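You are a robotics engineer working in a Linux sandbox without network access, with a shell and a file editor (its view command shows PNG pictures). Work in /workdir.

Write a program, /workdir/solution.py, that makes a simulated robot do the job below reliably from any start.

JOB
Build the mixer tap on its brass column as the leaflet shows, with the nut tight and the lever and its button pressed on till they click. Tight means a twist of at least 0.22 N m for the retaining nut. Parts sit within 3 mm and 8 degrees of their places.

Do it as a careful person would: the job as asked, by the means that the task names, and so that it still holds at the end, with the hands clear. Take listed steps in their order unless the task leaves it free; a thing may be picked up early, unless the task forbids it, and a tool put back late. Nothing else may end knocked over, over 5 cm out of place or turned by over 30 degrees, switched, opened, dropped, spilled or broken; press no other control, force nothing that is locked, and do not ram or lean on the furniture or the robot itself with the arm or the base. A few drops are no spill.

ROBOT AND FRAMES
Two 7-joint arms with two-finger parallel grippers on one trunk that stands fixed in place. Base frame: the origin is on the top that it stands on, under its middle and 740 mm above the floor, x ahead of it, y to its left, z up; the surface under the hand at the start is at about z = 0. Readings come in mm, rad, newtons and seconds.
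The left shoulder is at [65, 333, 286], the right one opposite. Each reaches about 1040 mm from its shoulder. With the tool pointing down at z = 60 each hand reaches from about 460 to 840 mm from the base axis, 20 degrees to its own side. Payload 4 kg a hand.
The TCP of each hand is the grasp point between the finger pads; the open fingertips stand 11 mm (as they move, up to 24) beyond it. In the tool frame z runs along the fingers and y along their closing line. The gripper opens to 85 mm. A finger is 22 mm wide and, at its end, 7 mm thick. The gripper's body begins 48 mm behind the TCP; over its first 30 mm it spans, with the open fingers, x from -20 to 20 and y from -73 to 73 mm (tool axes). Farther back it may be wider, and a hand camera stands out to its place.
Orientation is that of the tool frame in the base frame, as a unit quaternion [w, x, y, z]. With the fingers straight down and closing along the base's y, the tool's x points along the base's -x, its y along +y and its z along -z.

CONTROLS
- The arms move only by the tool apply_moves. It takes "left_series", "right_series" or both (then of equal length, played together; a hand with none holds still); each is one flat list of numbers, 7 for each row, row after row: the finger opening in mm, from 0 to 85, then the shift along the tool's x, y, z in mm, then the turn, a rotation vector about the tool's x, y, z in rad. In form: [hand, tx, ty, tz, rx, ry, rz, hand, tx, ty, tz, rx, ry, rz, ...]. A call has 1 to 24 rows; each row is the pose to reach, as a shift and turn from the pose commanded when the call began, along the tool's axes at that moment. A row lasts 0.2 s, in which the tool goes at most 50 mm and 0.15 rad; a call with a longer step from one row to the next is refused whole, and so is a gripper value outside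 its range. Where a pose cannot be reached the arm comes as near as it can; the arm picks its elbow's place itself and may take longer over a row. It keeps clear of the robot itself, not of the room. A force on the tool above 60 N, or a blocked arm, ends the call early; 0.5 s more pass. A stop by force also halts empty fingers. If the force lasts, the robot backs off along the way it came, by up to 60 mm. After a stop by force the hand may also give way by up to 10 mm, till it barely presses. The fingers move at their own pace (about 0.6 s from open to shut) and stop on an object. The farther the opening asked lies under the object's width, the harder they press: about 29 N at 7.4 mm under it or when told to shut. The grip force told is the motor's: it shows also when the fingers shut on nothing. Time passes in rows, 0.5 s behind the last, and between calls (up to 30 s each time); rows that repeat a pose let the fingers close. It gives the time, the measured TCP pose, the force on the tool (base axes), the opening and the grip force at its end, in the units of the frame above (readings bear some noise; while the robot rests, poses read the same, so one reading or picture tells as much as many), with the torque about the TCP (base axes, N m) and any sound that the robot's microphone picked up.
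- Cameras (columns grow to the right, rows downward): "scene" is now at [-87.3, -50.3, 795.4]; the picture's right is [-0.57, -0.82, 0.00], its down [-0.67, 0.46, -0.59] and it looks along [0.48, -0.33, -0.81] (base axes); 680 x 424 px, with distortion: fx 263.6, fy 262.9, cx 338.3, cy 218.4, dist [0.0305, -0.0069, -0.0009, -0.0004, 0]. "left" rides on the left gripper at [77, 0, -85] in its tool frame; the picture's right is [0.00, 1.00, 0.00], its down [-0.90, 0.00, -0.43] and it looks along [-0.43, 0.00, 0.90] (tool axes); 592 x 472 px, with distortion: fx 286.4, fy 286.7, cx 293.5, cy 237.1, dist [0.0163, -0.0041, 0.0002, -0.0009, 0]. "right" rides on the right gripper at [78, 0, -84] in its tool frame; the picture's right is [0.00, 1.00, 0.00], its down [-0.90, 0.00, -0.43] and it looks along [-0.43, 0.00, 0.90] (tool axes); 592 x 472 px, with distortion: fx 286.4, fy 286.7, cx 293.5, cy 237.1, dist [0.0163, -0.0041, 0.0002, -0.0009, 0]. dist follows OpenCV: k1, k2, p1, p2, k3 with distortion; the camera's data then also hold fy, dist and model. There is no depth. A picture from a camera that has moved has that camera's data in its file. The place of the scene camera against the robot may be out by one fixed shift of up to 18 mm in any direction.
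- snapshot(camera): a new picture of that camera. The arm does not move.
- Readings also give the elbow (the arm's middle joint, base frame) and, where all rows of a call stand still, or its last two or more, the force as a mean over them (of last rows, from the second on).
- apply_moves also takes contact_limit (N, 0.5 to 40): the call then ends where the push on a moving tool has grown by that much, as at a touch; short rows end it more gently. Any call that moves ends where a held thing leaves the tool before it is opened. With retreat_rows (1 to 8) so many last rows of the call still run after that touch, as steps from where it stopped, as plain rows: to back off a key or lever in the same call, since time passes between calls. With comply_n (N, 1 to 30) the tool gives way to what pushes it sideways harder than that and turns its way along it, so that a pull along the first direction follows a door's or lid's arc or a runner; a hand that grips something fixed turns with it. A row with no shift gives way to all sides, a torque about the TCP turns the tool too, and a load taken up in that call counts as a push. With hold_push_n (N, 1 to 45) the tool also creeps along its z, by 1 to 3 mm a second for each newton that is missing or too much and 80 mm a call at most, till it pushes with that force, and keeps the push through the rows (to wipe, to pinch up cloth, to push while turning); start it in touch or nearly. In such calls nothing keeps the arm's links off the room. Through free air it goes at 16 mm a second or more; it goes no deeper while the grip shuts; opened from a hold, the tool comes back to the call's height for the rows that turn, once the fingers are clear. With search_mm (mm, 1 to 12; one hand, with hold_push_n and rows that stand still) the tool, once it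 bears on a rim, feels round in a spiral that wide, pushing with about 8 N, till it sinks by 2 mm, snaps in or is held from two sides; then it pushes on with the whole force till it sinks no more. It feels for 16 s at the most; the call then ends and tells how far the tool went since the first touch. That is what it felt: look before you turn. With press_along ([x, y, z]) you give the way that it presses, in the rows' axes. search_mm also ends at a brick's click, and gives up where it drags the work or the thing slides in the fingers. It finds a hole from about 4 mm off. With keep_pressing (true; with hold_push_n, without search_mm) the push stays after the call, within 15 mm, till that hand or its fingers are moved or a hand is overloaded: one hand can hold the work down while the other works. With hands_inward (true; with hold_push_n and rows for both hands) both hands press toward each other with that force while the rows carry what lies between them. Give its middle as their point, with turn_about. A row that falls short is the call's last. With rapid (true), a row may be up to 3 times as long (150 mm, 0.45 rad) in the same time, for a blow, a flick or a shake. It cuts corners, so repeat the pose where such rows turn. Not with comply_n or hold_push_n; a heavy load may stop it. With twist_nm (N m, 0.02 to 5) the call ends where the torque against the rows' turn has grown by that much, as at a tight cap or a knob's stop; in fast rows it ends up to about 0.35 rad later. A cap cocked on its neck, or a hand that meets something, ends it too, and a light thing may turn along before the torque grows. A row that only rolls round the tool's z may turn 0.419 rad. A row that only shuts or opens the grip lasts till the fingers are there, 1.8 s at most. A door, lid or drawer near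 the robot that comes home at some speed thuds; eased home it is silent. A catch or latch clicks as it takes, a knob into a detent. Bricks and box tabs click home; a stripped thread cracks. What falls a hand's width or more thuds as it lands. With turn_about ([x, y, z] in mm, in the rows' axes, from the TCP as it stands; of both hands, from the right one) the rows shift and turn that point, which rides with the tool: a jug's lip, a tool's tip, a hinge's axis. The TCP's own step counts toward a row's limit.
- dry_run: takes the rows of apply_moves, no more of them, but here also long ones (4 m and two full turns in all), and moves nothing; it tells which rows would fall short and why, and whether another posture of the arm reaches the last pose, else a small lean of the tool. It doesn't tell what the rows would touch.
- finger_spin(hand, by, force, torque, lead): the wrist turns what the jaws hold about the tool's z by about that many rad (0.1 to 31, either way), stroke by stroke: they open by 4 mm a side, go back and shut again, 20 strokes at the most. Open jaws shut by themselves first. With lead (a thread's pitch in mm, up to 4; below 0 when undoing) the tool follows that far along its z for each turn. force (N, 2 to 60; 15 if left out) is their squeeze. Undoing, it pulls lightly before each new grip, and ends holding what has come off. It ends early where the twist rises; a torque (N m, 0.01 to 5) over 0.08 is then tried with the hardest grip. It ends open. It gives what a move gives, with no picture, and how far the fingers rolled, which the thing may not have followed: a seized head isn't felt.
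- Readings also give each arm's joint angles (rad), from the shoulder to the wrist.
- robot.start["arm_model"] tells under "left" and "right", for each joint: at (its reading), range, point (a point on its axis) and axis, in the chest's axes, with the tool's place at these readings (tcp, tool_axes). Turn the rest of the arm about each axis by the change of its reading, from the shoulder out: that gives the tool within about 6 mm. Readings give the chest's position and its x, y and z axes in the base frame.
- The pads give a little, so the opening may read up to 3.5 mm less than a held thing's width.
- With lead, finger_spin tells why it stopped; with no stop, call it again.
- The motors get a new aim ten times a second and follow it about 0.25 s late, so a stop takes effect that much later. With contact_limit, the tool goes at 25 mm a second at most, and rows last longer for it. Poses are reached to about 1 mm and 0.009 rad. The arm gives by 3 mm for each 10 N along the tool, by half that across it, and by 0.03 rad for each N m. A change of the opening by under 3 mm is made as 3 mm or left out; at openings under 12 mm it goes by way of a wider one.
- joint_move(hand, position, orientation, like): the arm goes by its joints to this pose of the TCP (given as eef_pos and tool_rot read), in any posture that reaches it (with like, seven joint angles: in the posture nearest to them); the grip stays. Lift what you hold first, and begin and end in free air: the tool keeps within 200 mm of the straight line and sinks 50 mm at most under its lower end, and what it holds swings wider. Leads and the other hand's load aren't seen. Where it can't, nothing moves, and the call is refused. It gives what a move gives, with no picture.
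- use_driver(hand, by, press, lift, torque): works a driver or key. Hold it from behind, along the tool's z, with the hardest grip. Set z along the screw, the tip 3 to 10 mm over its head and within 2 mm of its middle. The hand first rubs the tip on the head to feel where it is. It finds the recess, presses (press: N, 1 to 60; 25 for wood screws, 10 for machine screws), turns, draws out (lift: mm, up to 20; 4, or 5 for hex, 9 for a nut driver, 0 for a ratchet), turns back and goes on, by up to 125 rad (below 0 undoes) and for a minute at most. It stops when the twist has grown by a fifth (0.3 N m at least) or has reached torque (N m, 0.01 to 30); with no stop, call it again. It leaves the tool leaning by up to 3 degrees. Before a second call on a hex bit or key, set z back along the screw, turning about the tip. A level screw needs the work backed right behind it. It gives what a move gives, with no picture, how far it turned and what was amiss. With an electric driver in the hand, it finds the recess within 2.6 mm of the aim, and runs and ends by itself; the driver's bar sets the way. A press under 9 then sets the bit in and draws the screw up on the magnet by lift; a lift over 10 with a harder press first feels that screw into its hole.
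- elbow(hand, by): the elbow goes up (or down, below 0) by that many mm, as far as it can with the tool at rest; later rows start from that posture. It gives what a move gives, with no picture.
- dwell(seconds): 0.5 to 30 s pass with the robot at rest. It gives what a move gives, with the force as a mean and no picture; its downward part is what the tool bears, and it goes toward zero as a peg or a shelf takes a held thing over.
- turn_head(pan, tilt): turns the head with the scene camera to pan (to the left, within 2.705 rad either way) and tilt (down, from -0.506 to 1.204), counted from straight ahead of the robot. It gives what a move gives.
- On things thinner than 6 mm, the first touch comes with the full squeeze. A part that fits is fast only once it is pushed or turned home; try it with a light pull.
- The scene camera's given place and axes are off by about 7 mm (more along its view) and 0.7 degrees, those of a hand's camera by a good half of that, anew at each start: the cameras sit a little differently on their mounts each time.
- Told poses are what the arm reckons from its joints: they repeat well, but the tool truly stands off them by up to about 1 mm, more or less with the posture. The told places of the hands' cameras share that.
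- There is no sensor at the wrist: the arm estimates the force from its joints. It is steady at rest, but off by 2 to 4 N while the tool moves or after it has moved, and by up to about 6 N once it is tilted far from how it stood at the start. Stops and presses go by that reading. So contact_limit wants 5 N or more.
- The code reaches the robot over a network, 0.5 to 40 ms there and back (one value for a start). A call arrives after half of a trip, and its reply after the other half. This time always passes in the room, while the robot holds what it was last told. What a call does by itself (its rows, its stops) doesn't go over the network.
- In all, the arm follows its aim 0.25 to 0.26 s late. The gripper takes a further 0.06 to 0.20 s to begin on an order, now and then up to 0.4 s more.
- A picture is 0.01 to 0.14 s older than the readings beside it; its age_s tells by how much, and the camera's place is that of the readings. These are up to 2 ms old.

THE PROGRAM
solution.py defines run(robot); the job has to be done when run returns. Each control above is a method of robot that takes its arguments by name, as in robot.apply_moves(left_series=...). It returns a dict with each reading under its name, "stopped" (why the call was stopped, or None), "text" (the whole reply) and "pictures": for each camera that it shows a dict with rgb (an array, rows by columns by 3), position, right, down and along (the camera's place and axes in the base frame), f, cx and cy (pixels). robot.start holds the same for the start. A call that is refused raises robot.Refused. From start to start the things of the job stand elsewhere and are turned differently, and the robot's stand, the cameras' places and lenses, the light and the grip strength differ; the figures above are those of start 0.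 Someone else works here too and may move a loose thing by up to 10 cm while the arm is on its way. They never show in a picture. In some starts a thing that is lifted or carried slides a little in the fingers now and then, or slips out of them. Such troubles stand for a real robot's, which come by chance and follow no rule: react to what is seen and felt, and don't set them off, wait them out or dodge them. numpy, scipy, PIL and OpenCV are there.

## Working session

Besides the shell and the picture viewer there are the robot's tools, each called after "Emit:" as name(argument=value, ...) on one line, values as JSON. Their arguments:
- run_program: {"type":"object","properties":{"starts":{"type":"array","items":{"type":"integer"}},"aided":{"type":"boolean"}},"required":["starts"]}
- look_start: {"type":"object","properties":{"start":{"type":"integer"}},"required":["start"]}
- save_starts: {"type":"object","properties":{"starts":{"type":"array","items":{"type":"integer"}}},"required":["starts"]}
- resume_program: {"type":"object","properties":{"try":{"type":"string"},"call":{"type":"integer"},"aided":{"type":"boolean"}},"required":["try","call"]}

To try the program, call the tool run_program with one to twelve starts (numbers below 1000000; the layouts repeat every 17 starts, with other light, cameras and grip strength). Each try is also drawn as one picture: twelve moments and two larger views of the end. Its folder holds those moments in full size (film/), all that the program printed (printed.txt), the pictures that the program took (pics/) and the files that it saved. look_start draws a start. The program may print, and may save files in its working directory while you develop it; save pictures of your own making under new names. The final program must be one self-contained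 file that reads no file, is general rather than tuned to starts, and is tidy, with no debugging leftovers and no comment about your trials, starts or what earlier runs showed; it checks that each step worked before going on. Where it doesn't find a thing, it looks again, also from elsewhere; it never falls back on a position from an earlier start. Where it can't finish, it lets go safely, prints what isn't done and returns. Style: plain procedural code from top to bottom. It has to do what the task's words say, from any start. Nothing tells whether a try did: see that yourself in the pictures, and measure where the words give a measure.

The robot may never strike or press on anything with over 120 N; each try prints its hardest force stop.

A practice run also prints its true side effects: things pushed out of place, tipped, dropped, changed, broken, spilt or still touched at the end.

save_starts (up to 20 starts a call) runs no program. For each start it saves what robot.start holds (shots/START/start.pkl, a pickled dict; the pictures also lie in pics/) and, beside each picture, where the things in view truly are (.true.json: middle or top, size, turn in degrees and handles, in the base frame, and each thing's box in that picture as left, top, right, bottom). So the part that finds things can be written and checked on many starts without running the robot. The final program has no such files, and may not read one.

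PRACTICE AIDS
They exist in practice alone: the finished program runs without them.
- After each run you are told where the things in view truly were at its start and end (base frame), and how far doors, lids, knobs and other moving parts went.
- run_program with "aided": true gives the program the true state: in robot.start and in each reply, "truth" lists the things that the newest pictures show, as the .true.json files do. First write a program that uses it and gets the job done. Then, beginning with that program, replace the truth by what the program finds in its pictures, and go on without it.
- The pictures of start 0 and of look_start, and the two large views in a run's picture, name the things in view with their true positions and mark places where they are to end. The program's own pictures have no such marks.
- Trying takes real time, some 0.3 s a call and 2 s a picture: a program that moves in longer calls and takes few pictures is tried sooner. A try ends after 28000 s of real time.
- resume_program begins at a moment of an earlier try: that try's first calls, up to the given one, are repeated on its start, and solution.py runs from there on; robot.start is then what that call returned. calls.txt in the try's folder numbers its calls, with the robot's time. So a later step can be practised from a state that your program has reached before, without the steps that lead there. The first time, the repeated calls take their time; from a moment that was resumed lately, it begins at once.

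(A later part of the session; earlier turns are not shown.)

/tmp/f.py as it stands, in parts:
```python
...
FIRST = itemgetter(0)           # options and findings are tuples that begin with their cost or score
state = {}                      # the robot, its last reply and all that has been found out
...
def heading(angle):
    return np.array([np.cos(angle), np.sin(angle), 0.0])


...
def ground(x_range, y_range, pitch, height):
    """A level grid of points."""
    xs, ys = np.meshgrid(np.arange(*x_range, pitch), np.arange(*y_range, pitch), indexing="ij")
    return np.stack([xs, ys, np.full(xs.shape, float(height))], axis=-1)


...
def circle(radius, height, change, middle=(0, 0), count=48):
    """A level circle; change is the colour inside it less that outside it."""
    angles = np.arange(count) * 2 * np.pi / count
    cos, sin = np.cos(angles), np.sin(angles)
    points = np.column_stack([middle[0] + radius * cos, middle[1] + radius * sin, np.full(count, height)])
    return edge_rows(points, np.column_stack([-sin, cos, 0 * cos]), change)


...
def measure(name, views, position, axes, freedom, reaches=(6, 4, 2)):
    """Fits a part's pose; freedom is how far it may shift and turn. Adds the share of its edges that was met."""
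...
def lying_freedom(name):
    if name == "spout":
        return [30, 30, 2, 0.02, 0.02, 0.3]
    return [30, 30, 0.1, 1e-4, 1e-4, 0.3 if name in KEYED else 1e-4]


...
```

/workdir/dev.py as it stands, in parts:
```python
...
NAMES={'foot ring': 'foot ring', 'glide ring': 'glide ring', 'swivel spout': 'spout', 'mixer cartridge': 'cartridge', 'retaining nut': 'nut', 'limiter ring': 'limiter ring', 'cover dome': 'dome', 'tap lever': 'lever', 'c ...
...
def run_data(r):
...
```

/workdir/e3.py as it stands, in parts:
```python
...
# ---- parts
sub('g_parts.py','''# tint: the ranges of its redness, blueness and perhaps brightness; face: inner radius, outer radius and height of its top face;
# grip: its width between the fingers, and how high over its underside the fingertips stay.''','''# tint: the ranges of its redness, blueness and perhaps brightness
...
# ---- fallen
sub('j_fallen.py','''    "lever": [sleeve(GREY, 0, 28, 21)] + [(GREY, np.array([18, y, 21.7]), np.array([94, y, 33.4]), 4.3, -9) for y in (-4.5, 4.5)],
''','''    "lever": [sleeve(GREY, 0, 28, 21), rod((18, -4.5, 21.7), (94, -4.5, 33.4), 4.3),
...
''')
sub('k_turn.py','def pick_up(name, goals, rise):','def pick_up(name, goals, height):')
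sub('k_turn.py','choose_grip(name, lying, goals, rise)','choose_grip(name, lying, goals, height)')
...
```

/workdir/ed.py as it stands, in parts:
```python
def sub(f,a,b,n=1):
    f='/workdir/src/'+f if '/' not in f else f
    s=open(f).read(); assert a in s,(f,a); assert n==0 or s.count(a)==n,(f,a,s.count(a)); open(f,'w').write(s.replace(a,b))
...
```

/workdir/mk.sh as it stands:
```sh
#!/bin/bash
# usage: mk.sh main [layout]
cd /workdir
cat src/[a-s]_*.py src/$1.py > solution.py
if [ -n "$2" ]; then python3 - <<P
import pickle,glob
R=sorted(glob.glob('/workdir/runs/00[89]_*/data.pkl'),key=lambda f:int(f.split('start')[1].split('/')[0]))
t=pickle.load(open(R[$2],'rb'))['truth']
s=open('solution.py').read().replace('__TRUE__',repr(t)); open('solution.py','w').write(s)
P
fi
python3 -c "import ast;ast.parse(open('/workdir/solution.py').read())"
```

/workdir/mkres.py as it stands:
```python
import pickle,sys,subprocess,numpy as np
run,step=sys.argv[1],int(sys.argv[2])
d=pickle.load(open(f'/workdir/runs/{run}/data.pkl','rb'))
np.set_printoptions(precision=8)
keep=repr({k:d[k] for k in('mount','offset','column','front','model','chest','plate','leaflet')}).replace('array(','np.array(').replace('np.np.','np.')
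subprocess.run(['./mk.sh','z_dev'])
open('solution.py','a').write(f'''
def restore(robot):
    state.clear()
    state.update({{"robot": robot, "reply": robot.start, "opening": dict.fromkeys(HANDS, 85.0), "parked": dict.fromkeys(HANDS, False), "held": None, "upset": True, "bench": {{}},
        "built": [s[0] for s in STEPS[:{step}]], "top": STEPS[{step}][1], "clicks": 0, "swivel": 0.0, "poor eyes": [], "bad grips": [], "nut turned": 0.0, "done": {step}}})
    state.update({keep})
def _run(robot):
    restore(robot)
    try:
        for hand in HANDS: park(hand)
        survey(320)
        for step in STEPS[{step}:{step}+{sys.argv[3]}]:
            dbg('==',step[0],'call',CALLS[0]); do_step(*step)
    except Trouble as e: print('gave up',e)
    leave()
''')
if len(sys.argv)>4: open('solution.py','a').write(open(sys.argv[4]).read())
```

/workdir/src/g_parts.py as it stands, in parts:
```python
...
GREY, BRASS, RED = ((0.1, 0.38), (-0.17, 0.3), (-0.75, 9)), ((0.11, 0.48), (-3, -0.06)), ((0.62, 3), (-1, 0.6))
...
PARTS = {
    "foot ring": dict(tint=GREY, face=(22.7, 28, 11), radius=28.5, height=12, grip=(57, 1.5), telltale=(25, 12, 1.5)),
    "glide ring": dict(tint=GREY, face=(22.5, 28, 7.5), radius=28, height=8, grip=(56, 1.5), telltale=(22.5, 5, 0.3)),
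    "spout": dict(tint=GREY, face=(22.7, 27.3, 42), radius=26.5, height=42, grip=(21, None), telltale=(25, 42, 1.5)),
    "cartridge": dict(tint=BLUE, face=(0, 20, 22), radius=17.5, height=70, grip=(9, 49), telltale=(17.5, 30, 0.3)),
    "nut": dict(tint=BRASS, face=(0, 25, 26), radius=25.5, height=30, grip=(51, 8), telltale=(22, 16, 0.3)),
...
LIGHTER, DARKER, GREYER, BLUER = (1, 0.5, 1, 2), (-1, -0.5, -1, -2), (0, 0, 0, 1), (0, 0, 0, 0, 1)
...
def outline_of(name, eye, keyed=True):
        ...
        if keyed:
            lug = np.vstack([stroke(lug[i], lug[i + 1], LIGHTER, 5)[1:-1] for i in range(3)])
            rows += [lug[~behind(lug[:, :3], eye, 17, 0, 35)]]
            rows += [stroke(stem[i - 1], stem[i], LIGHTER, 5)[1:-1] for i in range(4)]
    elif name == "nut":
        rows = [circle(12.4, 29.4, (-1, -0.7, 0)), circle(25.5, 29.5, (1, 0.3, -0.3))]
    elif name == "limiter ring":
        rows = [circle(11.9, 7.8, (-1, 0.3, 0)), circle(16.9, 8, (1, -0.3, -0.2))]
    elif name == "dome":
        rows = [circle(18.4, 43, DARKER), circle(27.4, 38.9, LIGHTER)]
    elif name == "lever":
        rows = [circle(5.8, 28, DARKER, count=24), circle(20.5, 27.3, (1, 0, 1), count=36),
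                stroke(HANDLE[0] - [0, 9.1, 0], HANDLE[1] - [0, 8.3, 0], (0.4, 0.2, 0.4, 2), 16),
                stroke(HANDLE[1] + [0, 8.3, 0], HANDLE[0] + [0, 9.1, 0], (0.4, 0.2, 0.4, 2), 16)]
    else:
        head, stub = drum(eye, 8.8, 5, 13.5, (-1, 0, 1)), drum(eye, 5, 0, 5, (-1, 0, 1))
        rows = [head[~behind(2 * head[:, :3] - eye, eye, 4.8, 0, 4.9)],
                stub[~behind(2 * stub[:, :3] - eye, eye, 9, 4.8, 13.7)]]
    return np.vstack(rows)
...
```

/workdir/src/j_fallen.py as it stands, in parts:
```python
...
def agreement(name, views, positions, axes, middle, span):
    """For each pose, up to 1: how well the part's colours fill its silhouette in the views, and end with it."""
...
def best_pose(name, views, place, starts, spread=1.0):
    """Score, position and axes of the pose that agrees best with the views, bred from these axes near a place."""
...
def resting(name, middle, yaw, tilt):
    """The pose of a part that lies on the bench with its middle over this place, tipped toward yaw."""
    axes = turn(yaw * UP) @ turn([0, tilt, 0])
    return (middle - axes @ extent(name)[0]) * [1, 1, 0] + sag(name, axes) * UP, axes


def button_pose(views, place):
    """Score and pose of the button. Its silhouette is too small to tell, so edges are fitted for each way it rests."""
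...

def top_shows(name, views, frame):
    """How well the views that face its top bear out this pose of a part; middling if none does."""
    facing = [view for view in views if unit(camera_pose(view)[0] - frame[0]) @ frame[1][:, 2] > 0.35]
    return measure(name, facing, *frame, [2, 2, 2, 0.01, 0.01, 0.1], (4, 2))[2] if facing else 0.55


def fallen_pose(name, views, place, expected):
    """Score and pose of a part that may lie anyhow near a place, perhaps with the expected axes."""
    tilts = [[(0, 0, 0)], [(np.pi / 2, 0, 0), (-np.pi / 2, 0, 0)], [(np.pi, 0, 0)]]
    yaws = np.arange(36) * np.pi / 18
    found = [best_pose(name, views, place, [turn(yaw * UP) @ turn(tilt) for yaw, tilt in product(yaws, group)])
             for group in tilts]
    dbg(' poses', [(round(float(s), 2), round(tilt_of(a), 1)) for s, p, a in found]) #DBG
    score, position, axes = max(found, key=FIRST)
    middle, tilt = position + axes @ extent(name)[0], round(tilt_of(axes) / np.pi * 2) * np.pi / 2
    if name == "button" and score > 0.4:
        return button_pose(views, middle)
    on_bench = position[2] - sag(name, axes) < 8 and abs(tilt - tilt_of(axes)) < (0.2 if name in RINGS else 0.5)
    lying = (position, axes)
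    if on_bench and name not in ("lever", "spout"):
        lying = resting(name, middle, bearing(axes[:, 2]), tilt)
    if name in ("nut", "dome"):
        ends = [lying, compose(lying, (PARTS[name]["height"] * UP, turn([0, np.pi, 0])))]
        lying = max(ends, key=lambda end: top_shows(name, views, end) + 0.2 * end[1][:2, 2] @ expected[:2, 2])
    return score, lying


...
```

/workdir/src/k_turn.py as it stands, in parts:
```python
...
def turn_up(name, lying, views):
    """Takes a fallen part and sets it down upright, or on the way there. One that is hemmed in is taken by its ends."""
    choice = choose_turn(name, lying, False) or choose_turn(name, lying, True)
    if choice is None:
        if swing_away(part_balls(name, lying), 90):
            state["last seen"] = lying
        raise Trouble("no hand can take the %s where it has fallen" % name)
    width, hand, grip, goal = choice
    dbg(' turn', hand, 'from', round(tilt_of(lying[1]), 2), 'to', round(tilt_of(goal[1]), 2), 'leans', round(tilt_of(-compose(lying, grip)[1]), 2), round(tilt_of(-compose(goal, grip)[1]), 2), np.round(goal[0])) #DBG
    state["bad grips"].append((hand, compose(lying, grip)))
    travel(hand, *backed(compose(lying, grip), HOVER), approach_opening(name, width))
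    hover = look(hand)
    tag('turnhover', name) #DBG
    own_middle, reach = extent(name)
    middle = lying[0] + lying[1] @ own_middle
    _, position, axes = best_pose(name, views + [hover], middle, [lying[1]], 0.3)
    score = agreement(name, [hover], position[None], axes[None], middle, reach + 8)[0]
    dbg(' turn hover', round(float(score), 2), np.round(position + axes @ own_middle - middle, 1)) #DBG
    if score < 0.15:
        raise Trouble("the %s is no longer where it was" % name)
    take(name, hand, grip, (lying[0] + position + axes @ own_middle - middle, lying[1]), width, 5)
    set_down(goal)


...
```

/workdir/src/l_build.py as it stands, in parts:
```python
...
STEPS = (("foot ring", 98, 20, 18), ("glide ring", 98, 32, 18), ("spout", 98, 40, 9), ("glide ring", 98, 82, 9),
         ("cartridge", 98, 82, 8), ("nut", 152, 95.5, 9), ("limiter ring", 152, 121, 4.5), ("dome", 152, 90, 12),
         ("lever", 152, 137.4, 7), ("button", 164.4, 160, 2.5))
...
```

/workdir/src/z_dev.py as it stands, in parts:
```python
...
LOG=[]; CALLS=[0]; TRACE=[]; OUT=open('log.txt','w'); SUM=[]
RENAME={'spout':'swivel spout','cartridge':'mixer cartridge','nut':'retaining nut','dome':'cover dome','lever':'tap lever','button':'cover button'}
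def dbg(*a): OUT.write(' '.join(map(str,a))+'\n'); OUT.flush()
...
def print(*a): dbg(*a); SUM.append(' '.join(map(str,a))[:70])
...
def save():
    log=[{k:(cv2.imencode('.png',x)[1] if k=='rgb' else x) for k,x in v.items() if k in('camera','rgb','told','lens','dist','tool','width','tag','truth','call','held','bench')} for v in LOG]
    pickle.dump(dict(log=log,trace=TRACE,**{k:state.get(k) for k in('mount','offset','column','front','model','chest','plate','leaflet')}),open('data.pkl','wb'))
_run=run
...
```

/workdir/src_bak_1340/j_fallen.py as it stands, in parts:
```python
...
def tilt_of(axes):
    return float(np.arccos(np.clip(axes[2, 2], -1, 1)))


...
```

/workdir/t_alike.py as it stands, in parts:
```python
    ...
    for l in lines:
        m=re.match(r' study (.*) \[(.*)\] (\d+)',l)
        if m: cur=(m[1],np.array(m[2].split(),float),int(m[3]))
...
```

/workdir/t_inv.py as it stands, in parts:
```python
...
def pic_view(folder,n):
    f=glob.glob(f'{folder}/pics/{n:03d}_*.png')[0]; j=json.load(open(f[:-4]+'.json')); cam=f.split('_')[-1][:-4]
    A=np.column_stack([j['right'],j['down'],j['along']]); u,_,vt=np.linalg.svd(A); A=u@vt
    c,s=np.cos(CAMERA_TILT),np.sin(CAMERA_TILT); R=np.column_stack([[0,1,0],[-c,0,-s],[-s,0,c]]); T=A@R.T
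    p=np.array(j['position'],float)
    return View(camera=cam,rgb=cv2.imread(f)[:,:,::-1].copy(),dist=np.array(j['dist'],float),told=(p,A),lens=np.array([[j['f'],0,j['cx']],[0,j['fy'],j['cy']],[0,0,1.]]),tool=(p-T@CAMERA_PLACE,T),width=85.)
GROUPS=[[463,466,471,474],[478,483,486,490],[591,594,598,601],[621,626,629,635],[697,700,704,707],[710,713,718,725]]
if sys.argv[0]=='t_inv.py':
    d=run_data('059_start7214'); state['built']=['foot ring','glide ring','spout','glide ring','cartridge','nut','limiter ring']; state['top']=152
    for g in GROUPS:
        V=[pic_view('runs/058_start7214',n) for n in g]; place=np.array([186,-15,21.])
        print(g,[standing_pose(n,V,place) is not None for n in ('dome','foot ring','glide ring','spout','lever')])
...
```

```bash
cd /workdir; cp -r src src_bak_2345; cat ed.py; python - <<'E'
from ed import sub
sub('g_parts.py','''    elif name == "dome":
        rows = [circle(18.4, 43, DARKER), circle(27.4, 38.9, LIGHTER)]
''','''    elif name == "dome" and eye[2] < 0:     # from below, the circles run the other way round
        rows = [circle(26.9, 0.3, LIGHTER), circle(30, 0.3, DARKER)]
    elif name == "dome":
        rows = [circle(18.4, 43, DARKER), circle(27.4, 38.9, LIGHTER)]
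''',1)
sub('j_fallen.py','''def top_shows(''','''def upturned_dome(views, place):
    """Score and pose of the dome if it stands on its top. Its wall then mirrors the bench, but its rim shows."""
    starts = [resting("dome", place + shift, 0, np.pi) for shift in ground((-10, 11), (-10, 11), 10, 0).reshape(-1, 3)]
    fits = [measure("dome", views, *start, lying_freedom("dome"), (10, 6, 4, 2)) for start in starts]
    dbg(' upturned', np.round([met for *_, met in fits], 2)) #DBG
    return max(((met, (position, axes)) for position, axes, met in fits), key=FIRST)


def top_shows(''',1)
E
cat > t_inv3.py <<'E'
exec(open('t_inv.py').read())
import re
_dbg=dbg
def dbg(*a): pass
ORDER=[s[0] for s in STEPS]
d=run_data('059_start7214'); state['built']=ORDER[:7]; state['top']=152
rng=np.random.default_rng(0)
for g in GROUPS:
    V=[pic_view('runs/058_start7214',n) for n in g]
    for off in (0,12,20,28):
        t0=time.time(); s,ly=upturned_dome(V,np.array([186,-15,21.])+off*heading(rng.uniform(0,6.3))); print(g,off,round(s,2),ly[0],round(time.time()-t0,1))
for f in sorted(glob.glob('runs/0[45]*/log.txt')):
    jobs=[(m[1],np.array(m[2].split(),float),int(m[3])) for m in re.finditer(r' study (.*) \[(.*)\] (\d+)',open(f).read()) if PARTS[m[1]]['tint']==GREY]
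    if not jobs or not os.path.exists(f.replace('log.txt','data.pkl')): continue
    r=f.split('/')[1]
    try: d=run_data(r)
    except Exception as e: print(r,'ERR',e); continue
    for name,place,i in jobs:
        V=[v for v in d['log'][i:i+4] if 'study' in v['tag']]
        if len(V)<2: continue
        ts=[t for v in V for t in v['truth'] or [] if t['name'] in NAMES]
        t=min(ts,key=lambda t:np.hypot(*(t['centre']-place)[:2])) if ts else None
        s,ly=upturned_dome(V,place)
        if s>0.22 or t and t['name']=='cover dome' and t['tilt']>10: print(r,name,round(s,2),t and (NAMES[t['name']],t['tilt'],round(np.hypot(*(t['centre']-place)[:2])),round(np.hypot(*(t['centre']-ly[0])[:2]),1)),flush=True)
E
OMP_NUM_THREADS=1 timeout 560 python t_inv3.py
```

```text
def sub(f,a,b,n=1):
    f='/workdir/src/'+f if '/' not in f else f
    s=open(f).read(); assert a in s,(f,a); assert n==0 or s.count(a)==n,(f,a,s.count(a)); open(f,'w').write(s.replace(a,b))
def between(f,a,b,new):
    f='/workdir/src/'+f
    s=open(f).read(); i=s.index(a); j=s.index(b,i+1) if b else len(s); open(f,'w').write(s[:i]+new+s[j:])
[463, 466, 471, 474] 0 0.79 [186.01 -15.13  42.88] 0.4
[463, 466, 471, 474] 12 0.79 [186.01 -15.13  42.88] 0.3
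[463, 466, 471, 474] 20 0.79 [186.02 -15.13  42.88] 0.3
[463, 466, 471, 474] 28 0.05 [200.78 -13.17  43.  ] 0.3
[478, 483, 486, 490] 0 0.63 [186.04 -15.39  42.98] 0.4
[478, 483, 486, 490] 12 0.62 [186.04 -15.39  42.99] 0.3
[478, 483, 486, 490] 20 0.62 [186.04 -15.39  42.98] 0.3
[478, 483, 486, 490] 28 0.05 [182.89 -31.97  43.  ] 0.3
[591, 594, 598, 601] 0 0.76 [185.95 -15.01  43.07] 0.4
[591, 594, 598, 601] 12 0.77 [185.95 -15.01  43.07] 0.3
[591, 594, 598, 601] 20 0.76 [185.95 -15.01  43.07] 0.3
[591, 594, 598, 601] 28 0.07 [222.64  -4.1   43.  ] 0.3
[621, 626, 629, 635] 0 0.74 [186.09 -15.41  42.99] 0.4
[621, 626, 629, 635] 12 0.74 [186.09 -15.41  42.99] 0.3
[621, 626, 629, 635] 20 0.74 [186.09 -15.41  42.99] 0.3
[621, 626, 629, 635] 28 0.06 [187.63  -1.28  42.99] 0.3
[697, 700, 704, 707] 0 0.8 [185.84 -14.97  43.03] 0.4
[697, 700, 704, 707] 12 0.79 [185.85 -14.97  43.03] 0.3
[697, 700, 704, 707] 20 0.79 [185.84 -14.96  43.03] 0.3
[697, 700, 704, 707] 28 0.07 [175.85 -12.63  43.  ] 0.3
[710, 713, 718, 725] 0 0.77 [186.01 -15.17  42.91] 0.4
[710, 713, 718, 725] 12 0.78 [186.02 -15.17  42.91] 0.3
[710, 713, 718, 725] 20 0.78 [186.01 -15.17  42.91] 0.3
[710, 713, 718, 725] 28 0.06 [181.03 -24.33  43.  ] 0.3
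043_start3014 dome 0.8 ('dome', 180, 5, np.float64(1.0))
043_start3014 dome 0.1 ('dome', 90, 13, np.float64(4.8))
047_start3405 spout 0.23 ('dome', 0, 2, np.float64(9.3))
049_start3423 dome 0.69 ('dome', 180, 23, np.float64(1.1))
049_start3423 dome 0.11 ('dome', 90, 17, np.float64(9.1))
054_start6001 dome 0.71 ('dome', 180, 23, np.float64(0.6))
054_start6001 dome 0.11 ('dome', 90, 12, np.float64(1.8))
```

```bash
cd /workdir; python - <<'E'
from ed import sub
sub('j_fallen.py','''        return button_pose(views, middle)
''','''        return button_pose(views, middle)
    if name == "dome":
        upturned = upturned_dome(views, middle)
        if upturned[0] > 0.42:
            return upturned
''',1)
sub('k_turn.py','''    _, position, axes = best_pose(name, views + [hover], middle, [lying[1]], 0.3)
    score = agreement(name, [hover], position[None], axes[None], middle, reach + 8)[0]
''','''    if name == "dome" and tilt_of(lying[1]) > 3.1:
        score, (position, axes) = upturned_dome([hover], middle)
    else:
        _, position, axes = best_pose(name, views + [hover], middle, [lying[1]], 0.3)
        score = agreement(name, [hover], position[None], axes[None], middle, reach + 8)[0]
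''',1)
E
sed -n 365,398p runs/058_start7214/calls.txt | tr '\n' ';'; head -3 runs/058_start7214/calls.txt; grep -n "^==" runs/059_start7214/log.txt
```

```text
365 748.2 s snapshot;366 752.4 s apply_moves;367 753.3 s apply_moves;368 754.3 s apply_moves;369 755.2 s apply_moves;370 756.8 s apply_moves;371 758.5 s apply_moves;372 758.7 s dry_run;373 760.8 s apply_moves;374 762.5 s apply_moves;375 767.9 s dry_run;376 772.7 s apply_moves;377 774.0 s apply_moves;378 774.0 s snapshot;379 774.1 s dry_run;380 776.1 s apply_moves;381 776.1 s snapshot;382 776.2 s dry_run;383 780.7 s apply_moves;384 781.5 s apply_moves;385 781.5 s snapshot;386 781.6 s dry_run;387 785.5 s apply_moves;388 785.5 s snapshot;389 785.6 s dry_run;390 790.2 s apply_moves;391 791.1 s apply_moves;392 791.1 s snapshot;393 791.2 s dry_run;394 793.5 s apply_moves;395 793.6 s snapshot;396 793.7 s dry_run;397 798.3 s apply_moves;398 799.2 s apply_moves;1 0.6 s dry_run
2 5.1 s apply_moves
3 7.7 s apply_moves
5:== foot ring call 107 t 160.8 q3 1.133
26:== glide ring call 150 t 229.5 q3 0.761
37:== spout call 178 t 281.7 q3 0.557
54:== glide ring call 255 t 430.7 q3 1.593
66:== cartridge call 278 t 464.8 q3 0.332
80:== nut call 304 t 526.6 q3 0.52
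93:== limiter ring call 337 t 687.3 q3 0.588
103:== dome call 359 t 722.5 q3 0.546
113:== lever call 383 t 764.3 q3 0.599
129:== button call 413 t 832.3 q3 0.318
```

```bash
cd /workdir; python mkres.py 059_start7214 7 3; tail -5 solution.py
```

```text
        survey(320)
        for step in STEPS[7:7+3]:
            dbg('==',step[0],'call',CALLS[0]); do_step(*step)
    except Trouble as e: print('gave up',e)
    leave()
```

Emit:
resume_program(try="058_start7214", call=378, aided=true)

```text
start 7214: the program ran to its end; ended at 1197 s after 237 calls; force stops 0; side effects: none; picture: runs/060_start7214/film.png
truly, at the start (base frame, mm): foot ring middle [298.0, 232.0, 6.0], turned -6.0 degrees; glide ring middle [23.0, 167.0, 4.0], turned 68.0 degrees; swivel spout middle [218.0, 446.0, 29.0], turned 125.0 degrees; glide ring middle [439.0, -122.0, 4.0], turned 8.0 degrees; mixer cartridge middle [261.0, 150.0, 35.0], turned 81.0 degrees; cover dome middle [108.0, -34.0, 22.0], turned -107.0 degrees; retaining nut middle [341.0, -205.0, 15.0], turned 106.0 degrees; tap lever middle [168.0, -236.0, 17.0], turned -100.0 degrees; cover button middle [313.0, -60.0, 8.0], turned -159.0 degrees; spout rest middle [395.0, 338.0, 23.0], turned 0.0 degrees; leaflet middle [578.0, 173.0, 133.0], turned -87.0 degrees; filter cartridge middle [355.0, 705.0, 48.0], turned 50.0 degrees; filter cartridge middle [255.0, 725.0, 48.0], turned 0.0 degrees
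truly, at the end (base frame, mm): foot ring middle [385.0, 65.0, 26.0], turned -3.0 degrees; glide ring middle [385.0, 65.0, 36.0], turned 114.0 degrees; swivel spout middle [311.0, 64.0, 78.0], turned -89.0 degrees; glide ring middle [385.0, 65.0, 87.0], turned 54.0 degrees; cover dome middle [386.0, 65.0, 112.0], turned 121.0 degrees; tap lever middle [348.0, 65.0, 153.0], turned -90.0 degrees; cover button middle [385.0, 65.0, 166.0], turned -137.0 degrees; spout rest middle [395.0, 338.0, 23.0], turned 0.0 degrees; leaflet middle [578.0, 173.0, 133.0], turned -87.0 degrees; filter cartridge middle [285.0, 635.0, 48.0], turned 25.0 degrees
```

```bash
cd /workdir; cat runs/060_start7214/log.txt | cut -c1-200 | head -70
```

```text
untwist left [ 0.9  0.1  1.   1.8 -0.1  1.4  0.1]
== dome call 42
 known [(0.3, array([191., -19.])), (0.14, array([175., -19.])), (0.14, array([191., -10.]))]
 study dome [191. -19.  21.] 10
  T near [186.0, -15.0, 22.0] 180 -170.0
 standing dome [191. -16.  -0.] 0.09
 standing foot ring [193. -19.   0.] 0.11
 standing glide ring [192. -20.   0.] 0.1
 standing spout [183. -26.  12.] 0.09
 standing spout [193.   7.  26.] 0.07
 standing spout [176. -37.  25.] 0.04
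 standing spout [175. -10.  27.] 0.06
 standing lever [172. -35.   0.] 0.04
 standing lever [204.   0.   0.] 0.05
 standing lever [169.   5.   0.] 0.04
 standing lever [199. -34.  -0.] 0.06
 poses [(0.38, 1.0), (0.38, 1.0), (0.36, 2.5)]
 upturned [0.1  0.7  0.05 0.7  0.7  0.71 0.7  0.7  0.08]
 turn cost 23.2 3070 14
 turn right from 3.14 to 1.57 leans 0.79 0.79 [ 389. -147.   29.]
 upturned [0.36 0.46 0.45 0.46 0.44 0.45 0.46 0.45 0.38]
 turn hover 0.46 [-1.   0.8 -0. ]
 shut 59.7
  T hold [-0.  -0.3 43. ] tilt 180 180 
 study dome [ 400. -165.   29.] 15
  T near [393.0, -168.0, 29.0] 90 -152.0
 standing spout [ 373. -172.   24.] 0.1
 standing lever [ 391. -162.   -0.] 0.04
 poses [(0.54, 1.1), (0.66, 1.5), (0.59, 1.7)]
 upturned [0.04 0.08 0.05 0.07 0.08 0.07 0.03 0.08 0.05]
 turn cost 10.0 432 4
 turn right from 1.57 to 0.49 leans 0.29 0.79 [ 405. -174.   14.]
  elbow right [ 0.4  0.6 -0.9  2.   0.9  1.2  0.5] [ 276. -506.  566.]
joint move right [ 405. -189.  110.]
 turn hover 0.68 [0.2 1.  0.8]
 shut 58.5
  T hold [-11.8  18.9  38.8] tilt 90 90 
 study dome [ 400. -165.   33.] 20
  T near [402.0, -169.0, 22.0] 0 98.0
 standing dome [ 402. -169.   -0.] 0.67
 plan right True 0.7 tilt 0.0 [-0. -0. 31.]
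 hover [ 0.1 -0.1 -0. ] 0.93
  T lying [-0.1 -0.6 -0.2] tilt 0 0 
 shut 58.5
  T hold [-0.4  0.2 -0.2] tilt 0 0 
  T hold [-0.3 -0.7 -0.2] tilt 0 0 
 lowered True 0.4
 T built [('cover dome', [386.0, 65.0, 112.0], 0)]
== lever call 140
joint move left [  48. -185.  187.]
 study lever [ 167. -234.   19.] 26
  T near [168.0, -236.0, 17.0] 0 -100.0
 standing lever [ 205. -243.   -0.] 0.68
 plan right True 5.4 tilt 0.3 [-2. -1. 30.]
joint move left [390. 330. 330.]
 hover [0.7 0.1 0. ] 0.8
  T lying [ 0.6 -0.4 -0.1] tilt 0 0 yaw 0
 shut 41.7
  T hold [-0.5  0.1 -0.1] tilt 0 0 yaw 1
  T hold [0.3 0.3 0.3] tilt 0 0 yaw 1
 lowered True -0.5
 touch -0.4 0
  HEARD 191 snap
 pressed -1.5 1
 T built [('tap lever', [348.0, 65.0, 154.0], 0)]
== button call 192
 study button [312. -61.   7.] 32
  T near [313.0, -60.0, 8.0] 0 -159.0
 standing button [312. -61.   0.] 0.8
 plan left True 0.6 tilt 0.0 [-0.  0. 29.]
```

View /workdir/runs/060_start7214/film.png

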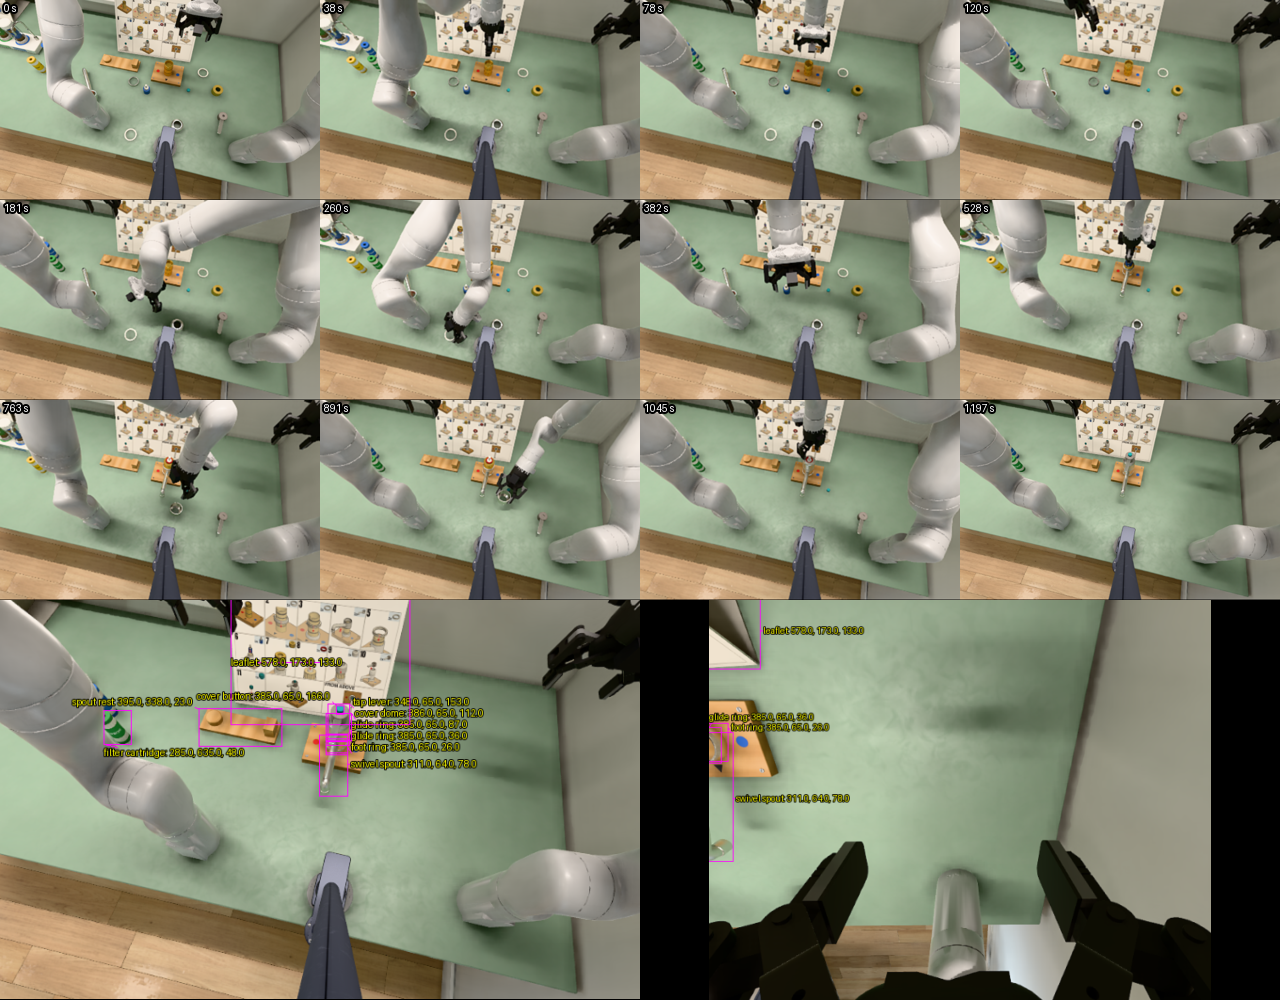

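```bash
cd /workdir; python mkfinal.py /workdir/solution.py; cp solution.py final_061.py; diff final_058.py solution.py; python -m pyflakes solution.py 2>/dev/null; wc -l solution.py; grep -n "dbg\|DBG\|truth\|open(" solution.py | grep -v in_the_open
```

```text
unused ['run'] twice []
unused local in_reach {None}
2197 lines; long: []
631a632,633
>     elif name == "dome" and eye[2] < 0:     # from below, the circles run the other way round
>         rows = [circle(26.9, 0.3, LIGHTER), circle(30, 0.3, DARKER)]
1238a1241,1247
> def upturned_dome(views, place):
>     """Score and pose of the dome if it stands on its top. Its wall then mirrors the bench, but its rim shows."""
>     starts = [resting("dome", place + shift, 0, np.pi) for shift in ground((-10, 11), (-10, 11), 10, 0).reshape(-1, 3)]
>     fits = [measure("dome", views, *start, lying_freedom("dome"), (10, 6, 4, 2)) for start in starts]
>     return max(((met, (position, axes)) for position, axes, met in fits), key=FIRST)
> 
> 
1254a1264,1267
>     if name == "dome":
>         upturned = upturned_dome(views, middle)
>         if upturned[0] > 0.42:
>             return upturned
1782,1783c1795,1799
<     _, position, axes = best_pose(name, views + [hover], middle, [lying[1]], 0.3)
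<     score = agreement(name, [hover], position[None], axes[None], middle, reach + 8)[0]
---
>     if name == "dome" and tilt_of(lying[1]) > 3.1:
>         score, (position, axes) = upturned_dome([hover], middle)
>     else:
>         _, position, axes = best_pose(name, views + [hover], middle, [lying[1]], 0.3)
>         score = agreement(name, [hover], position[None], axes[None], middle, reach + 8)[0]
2197 solution.py
```

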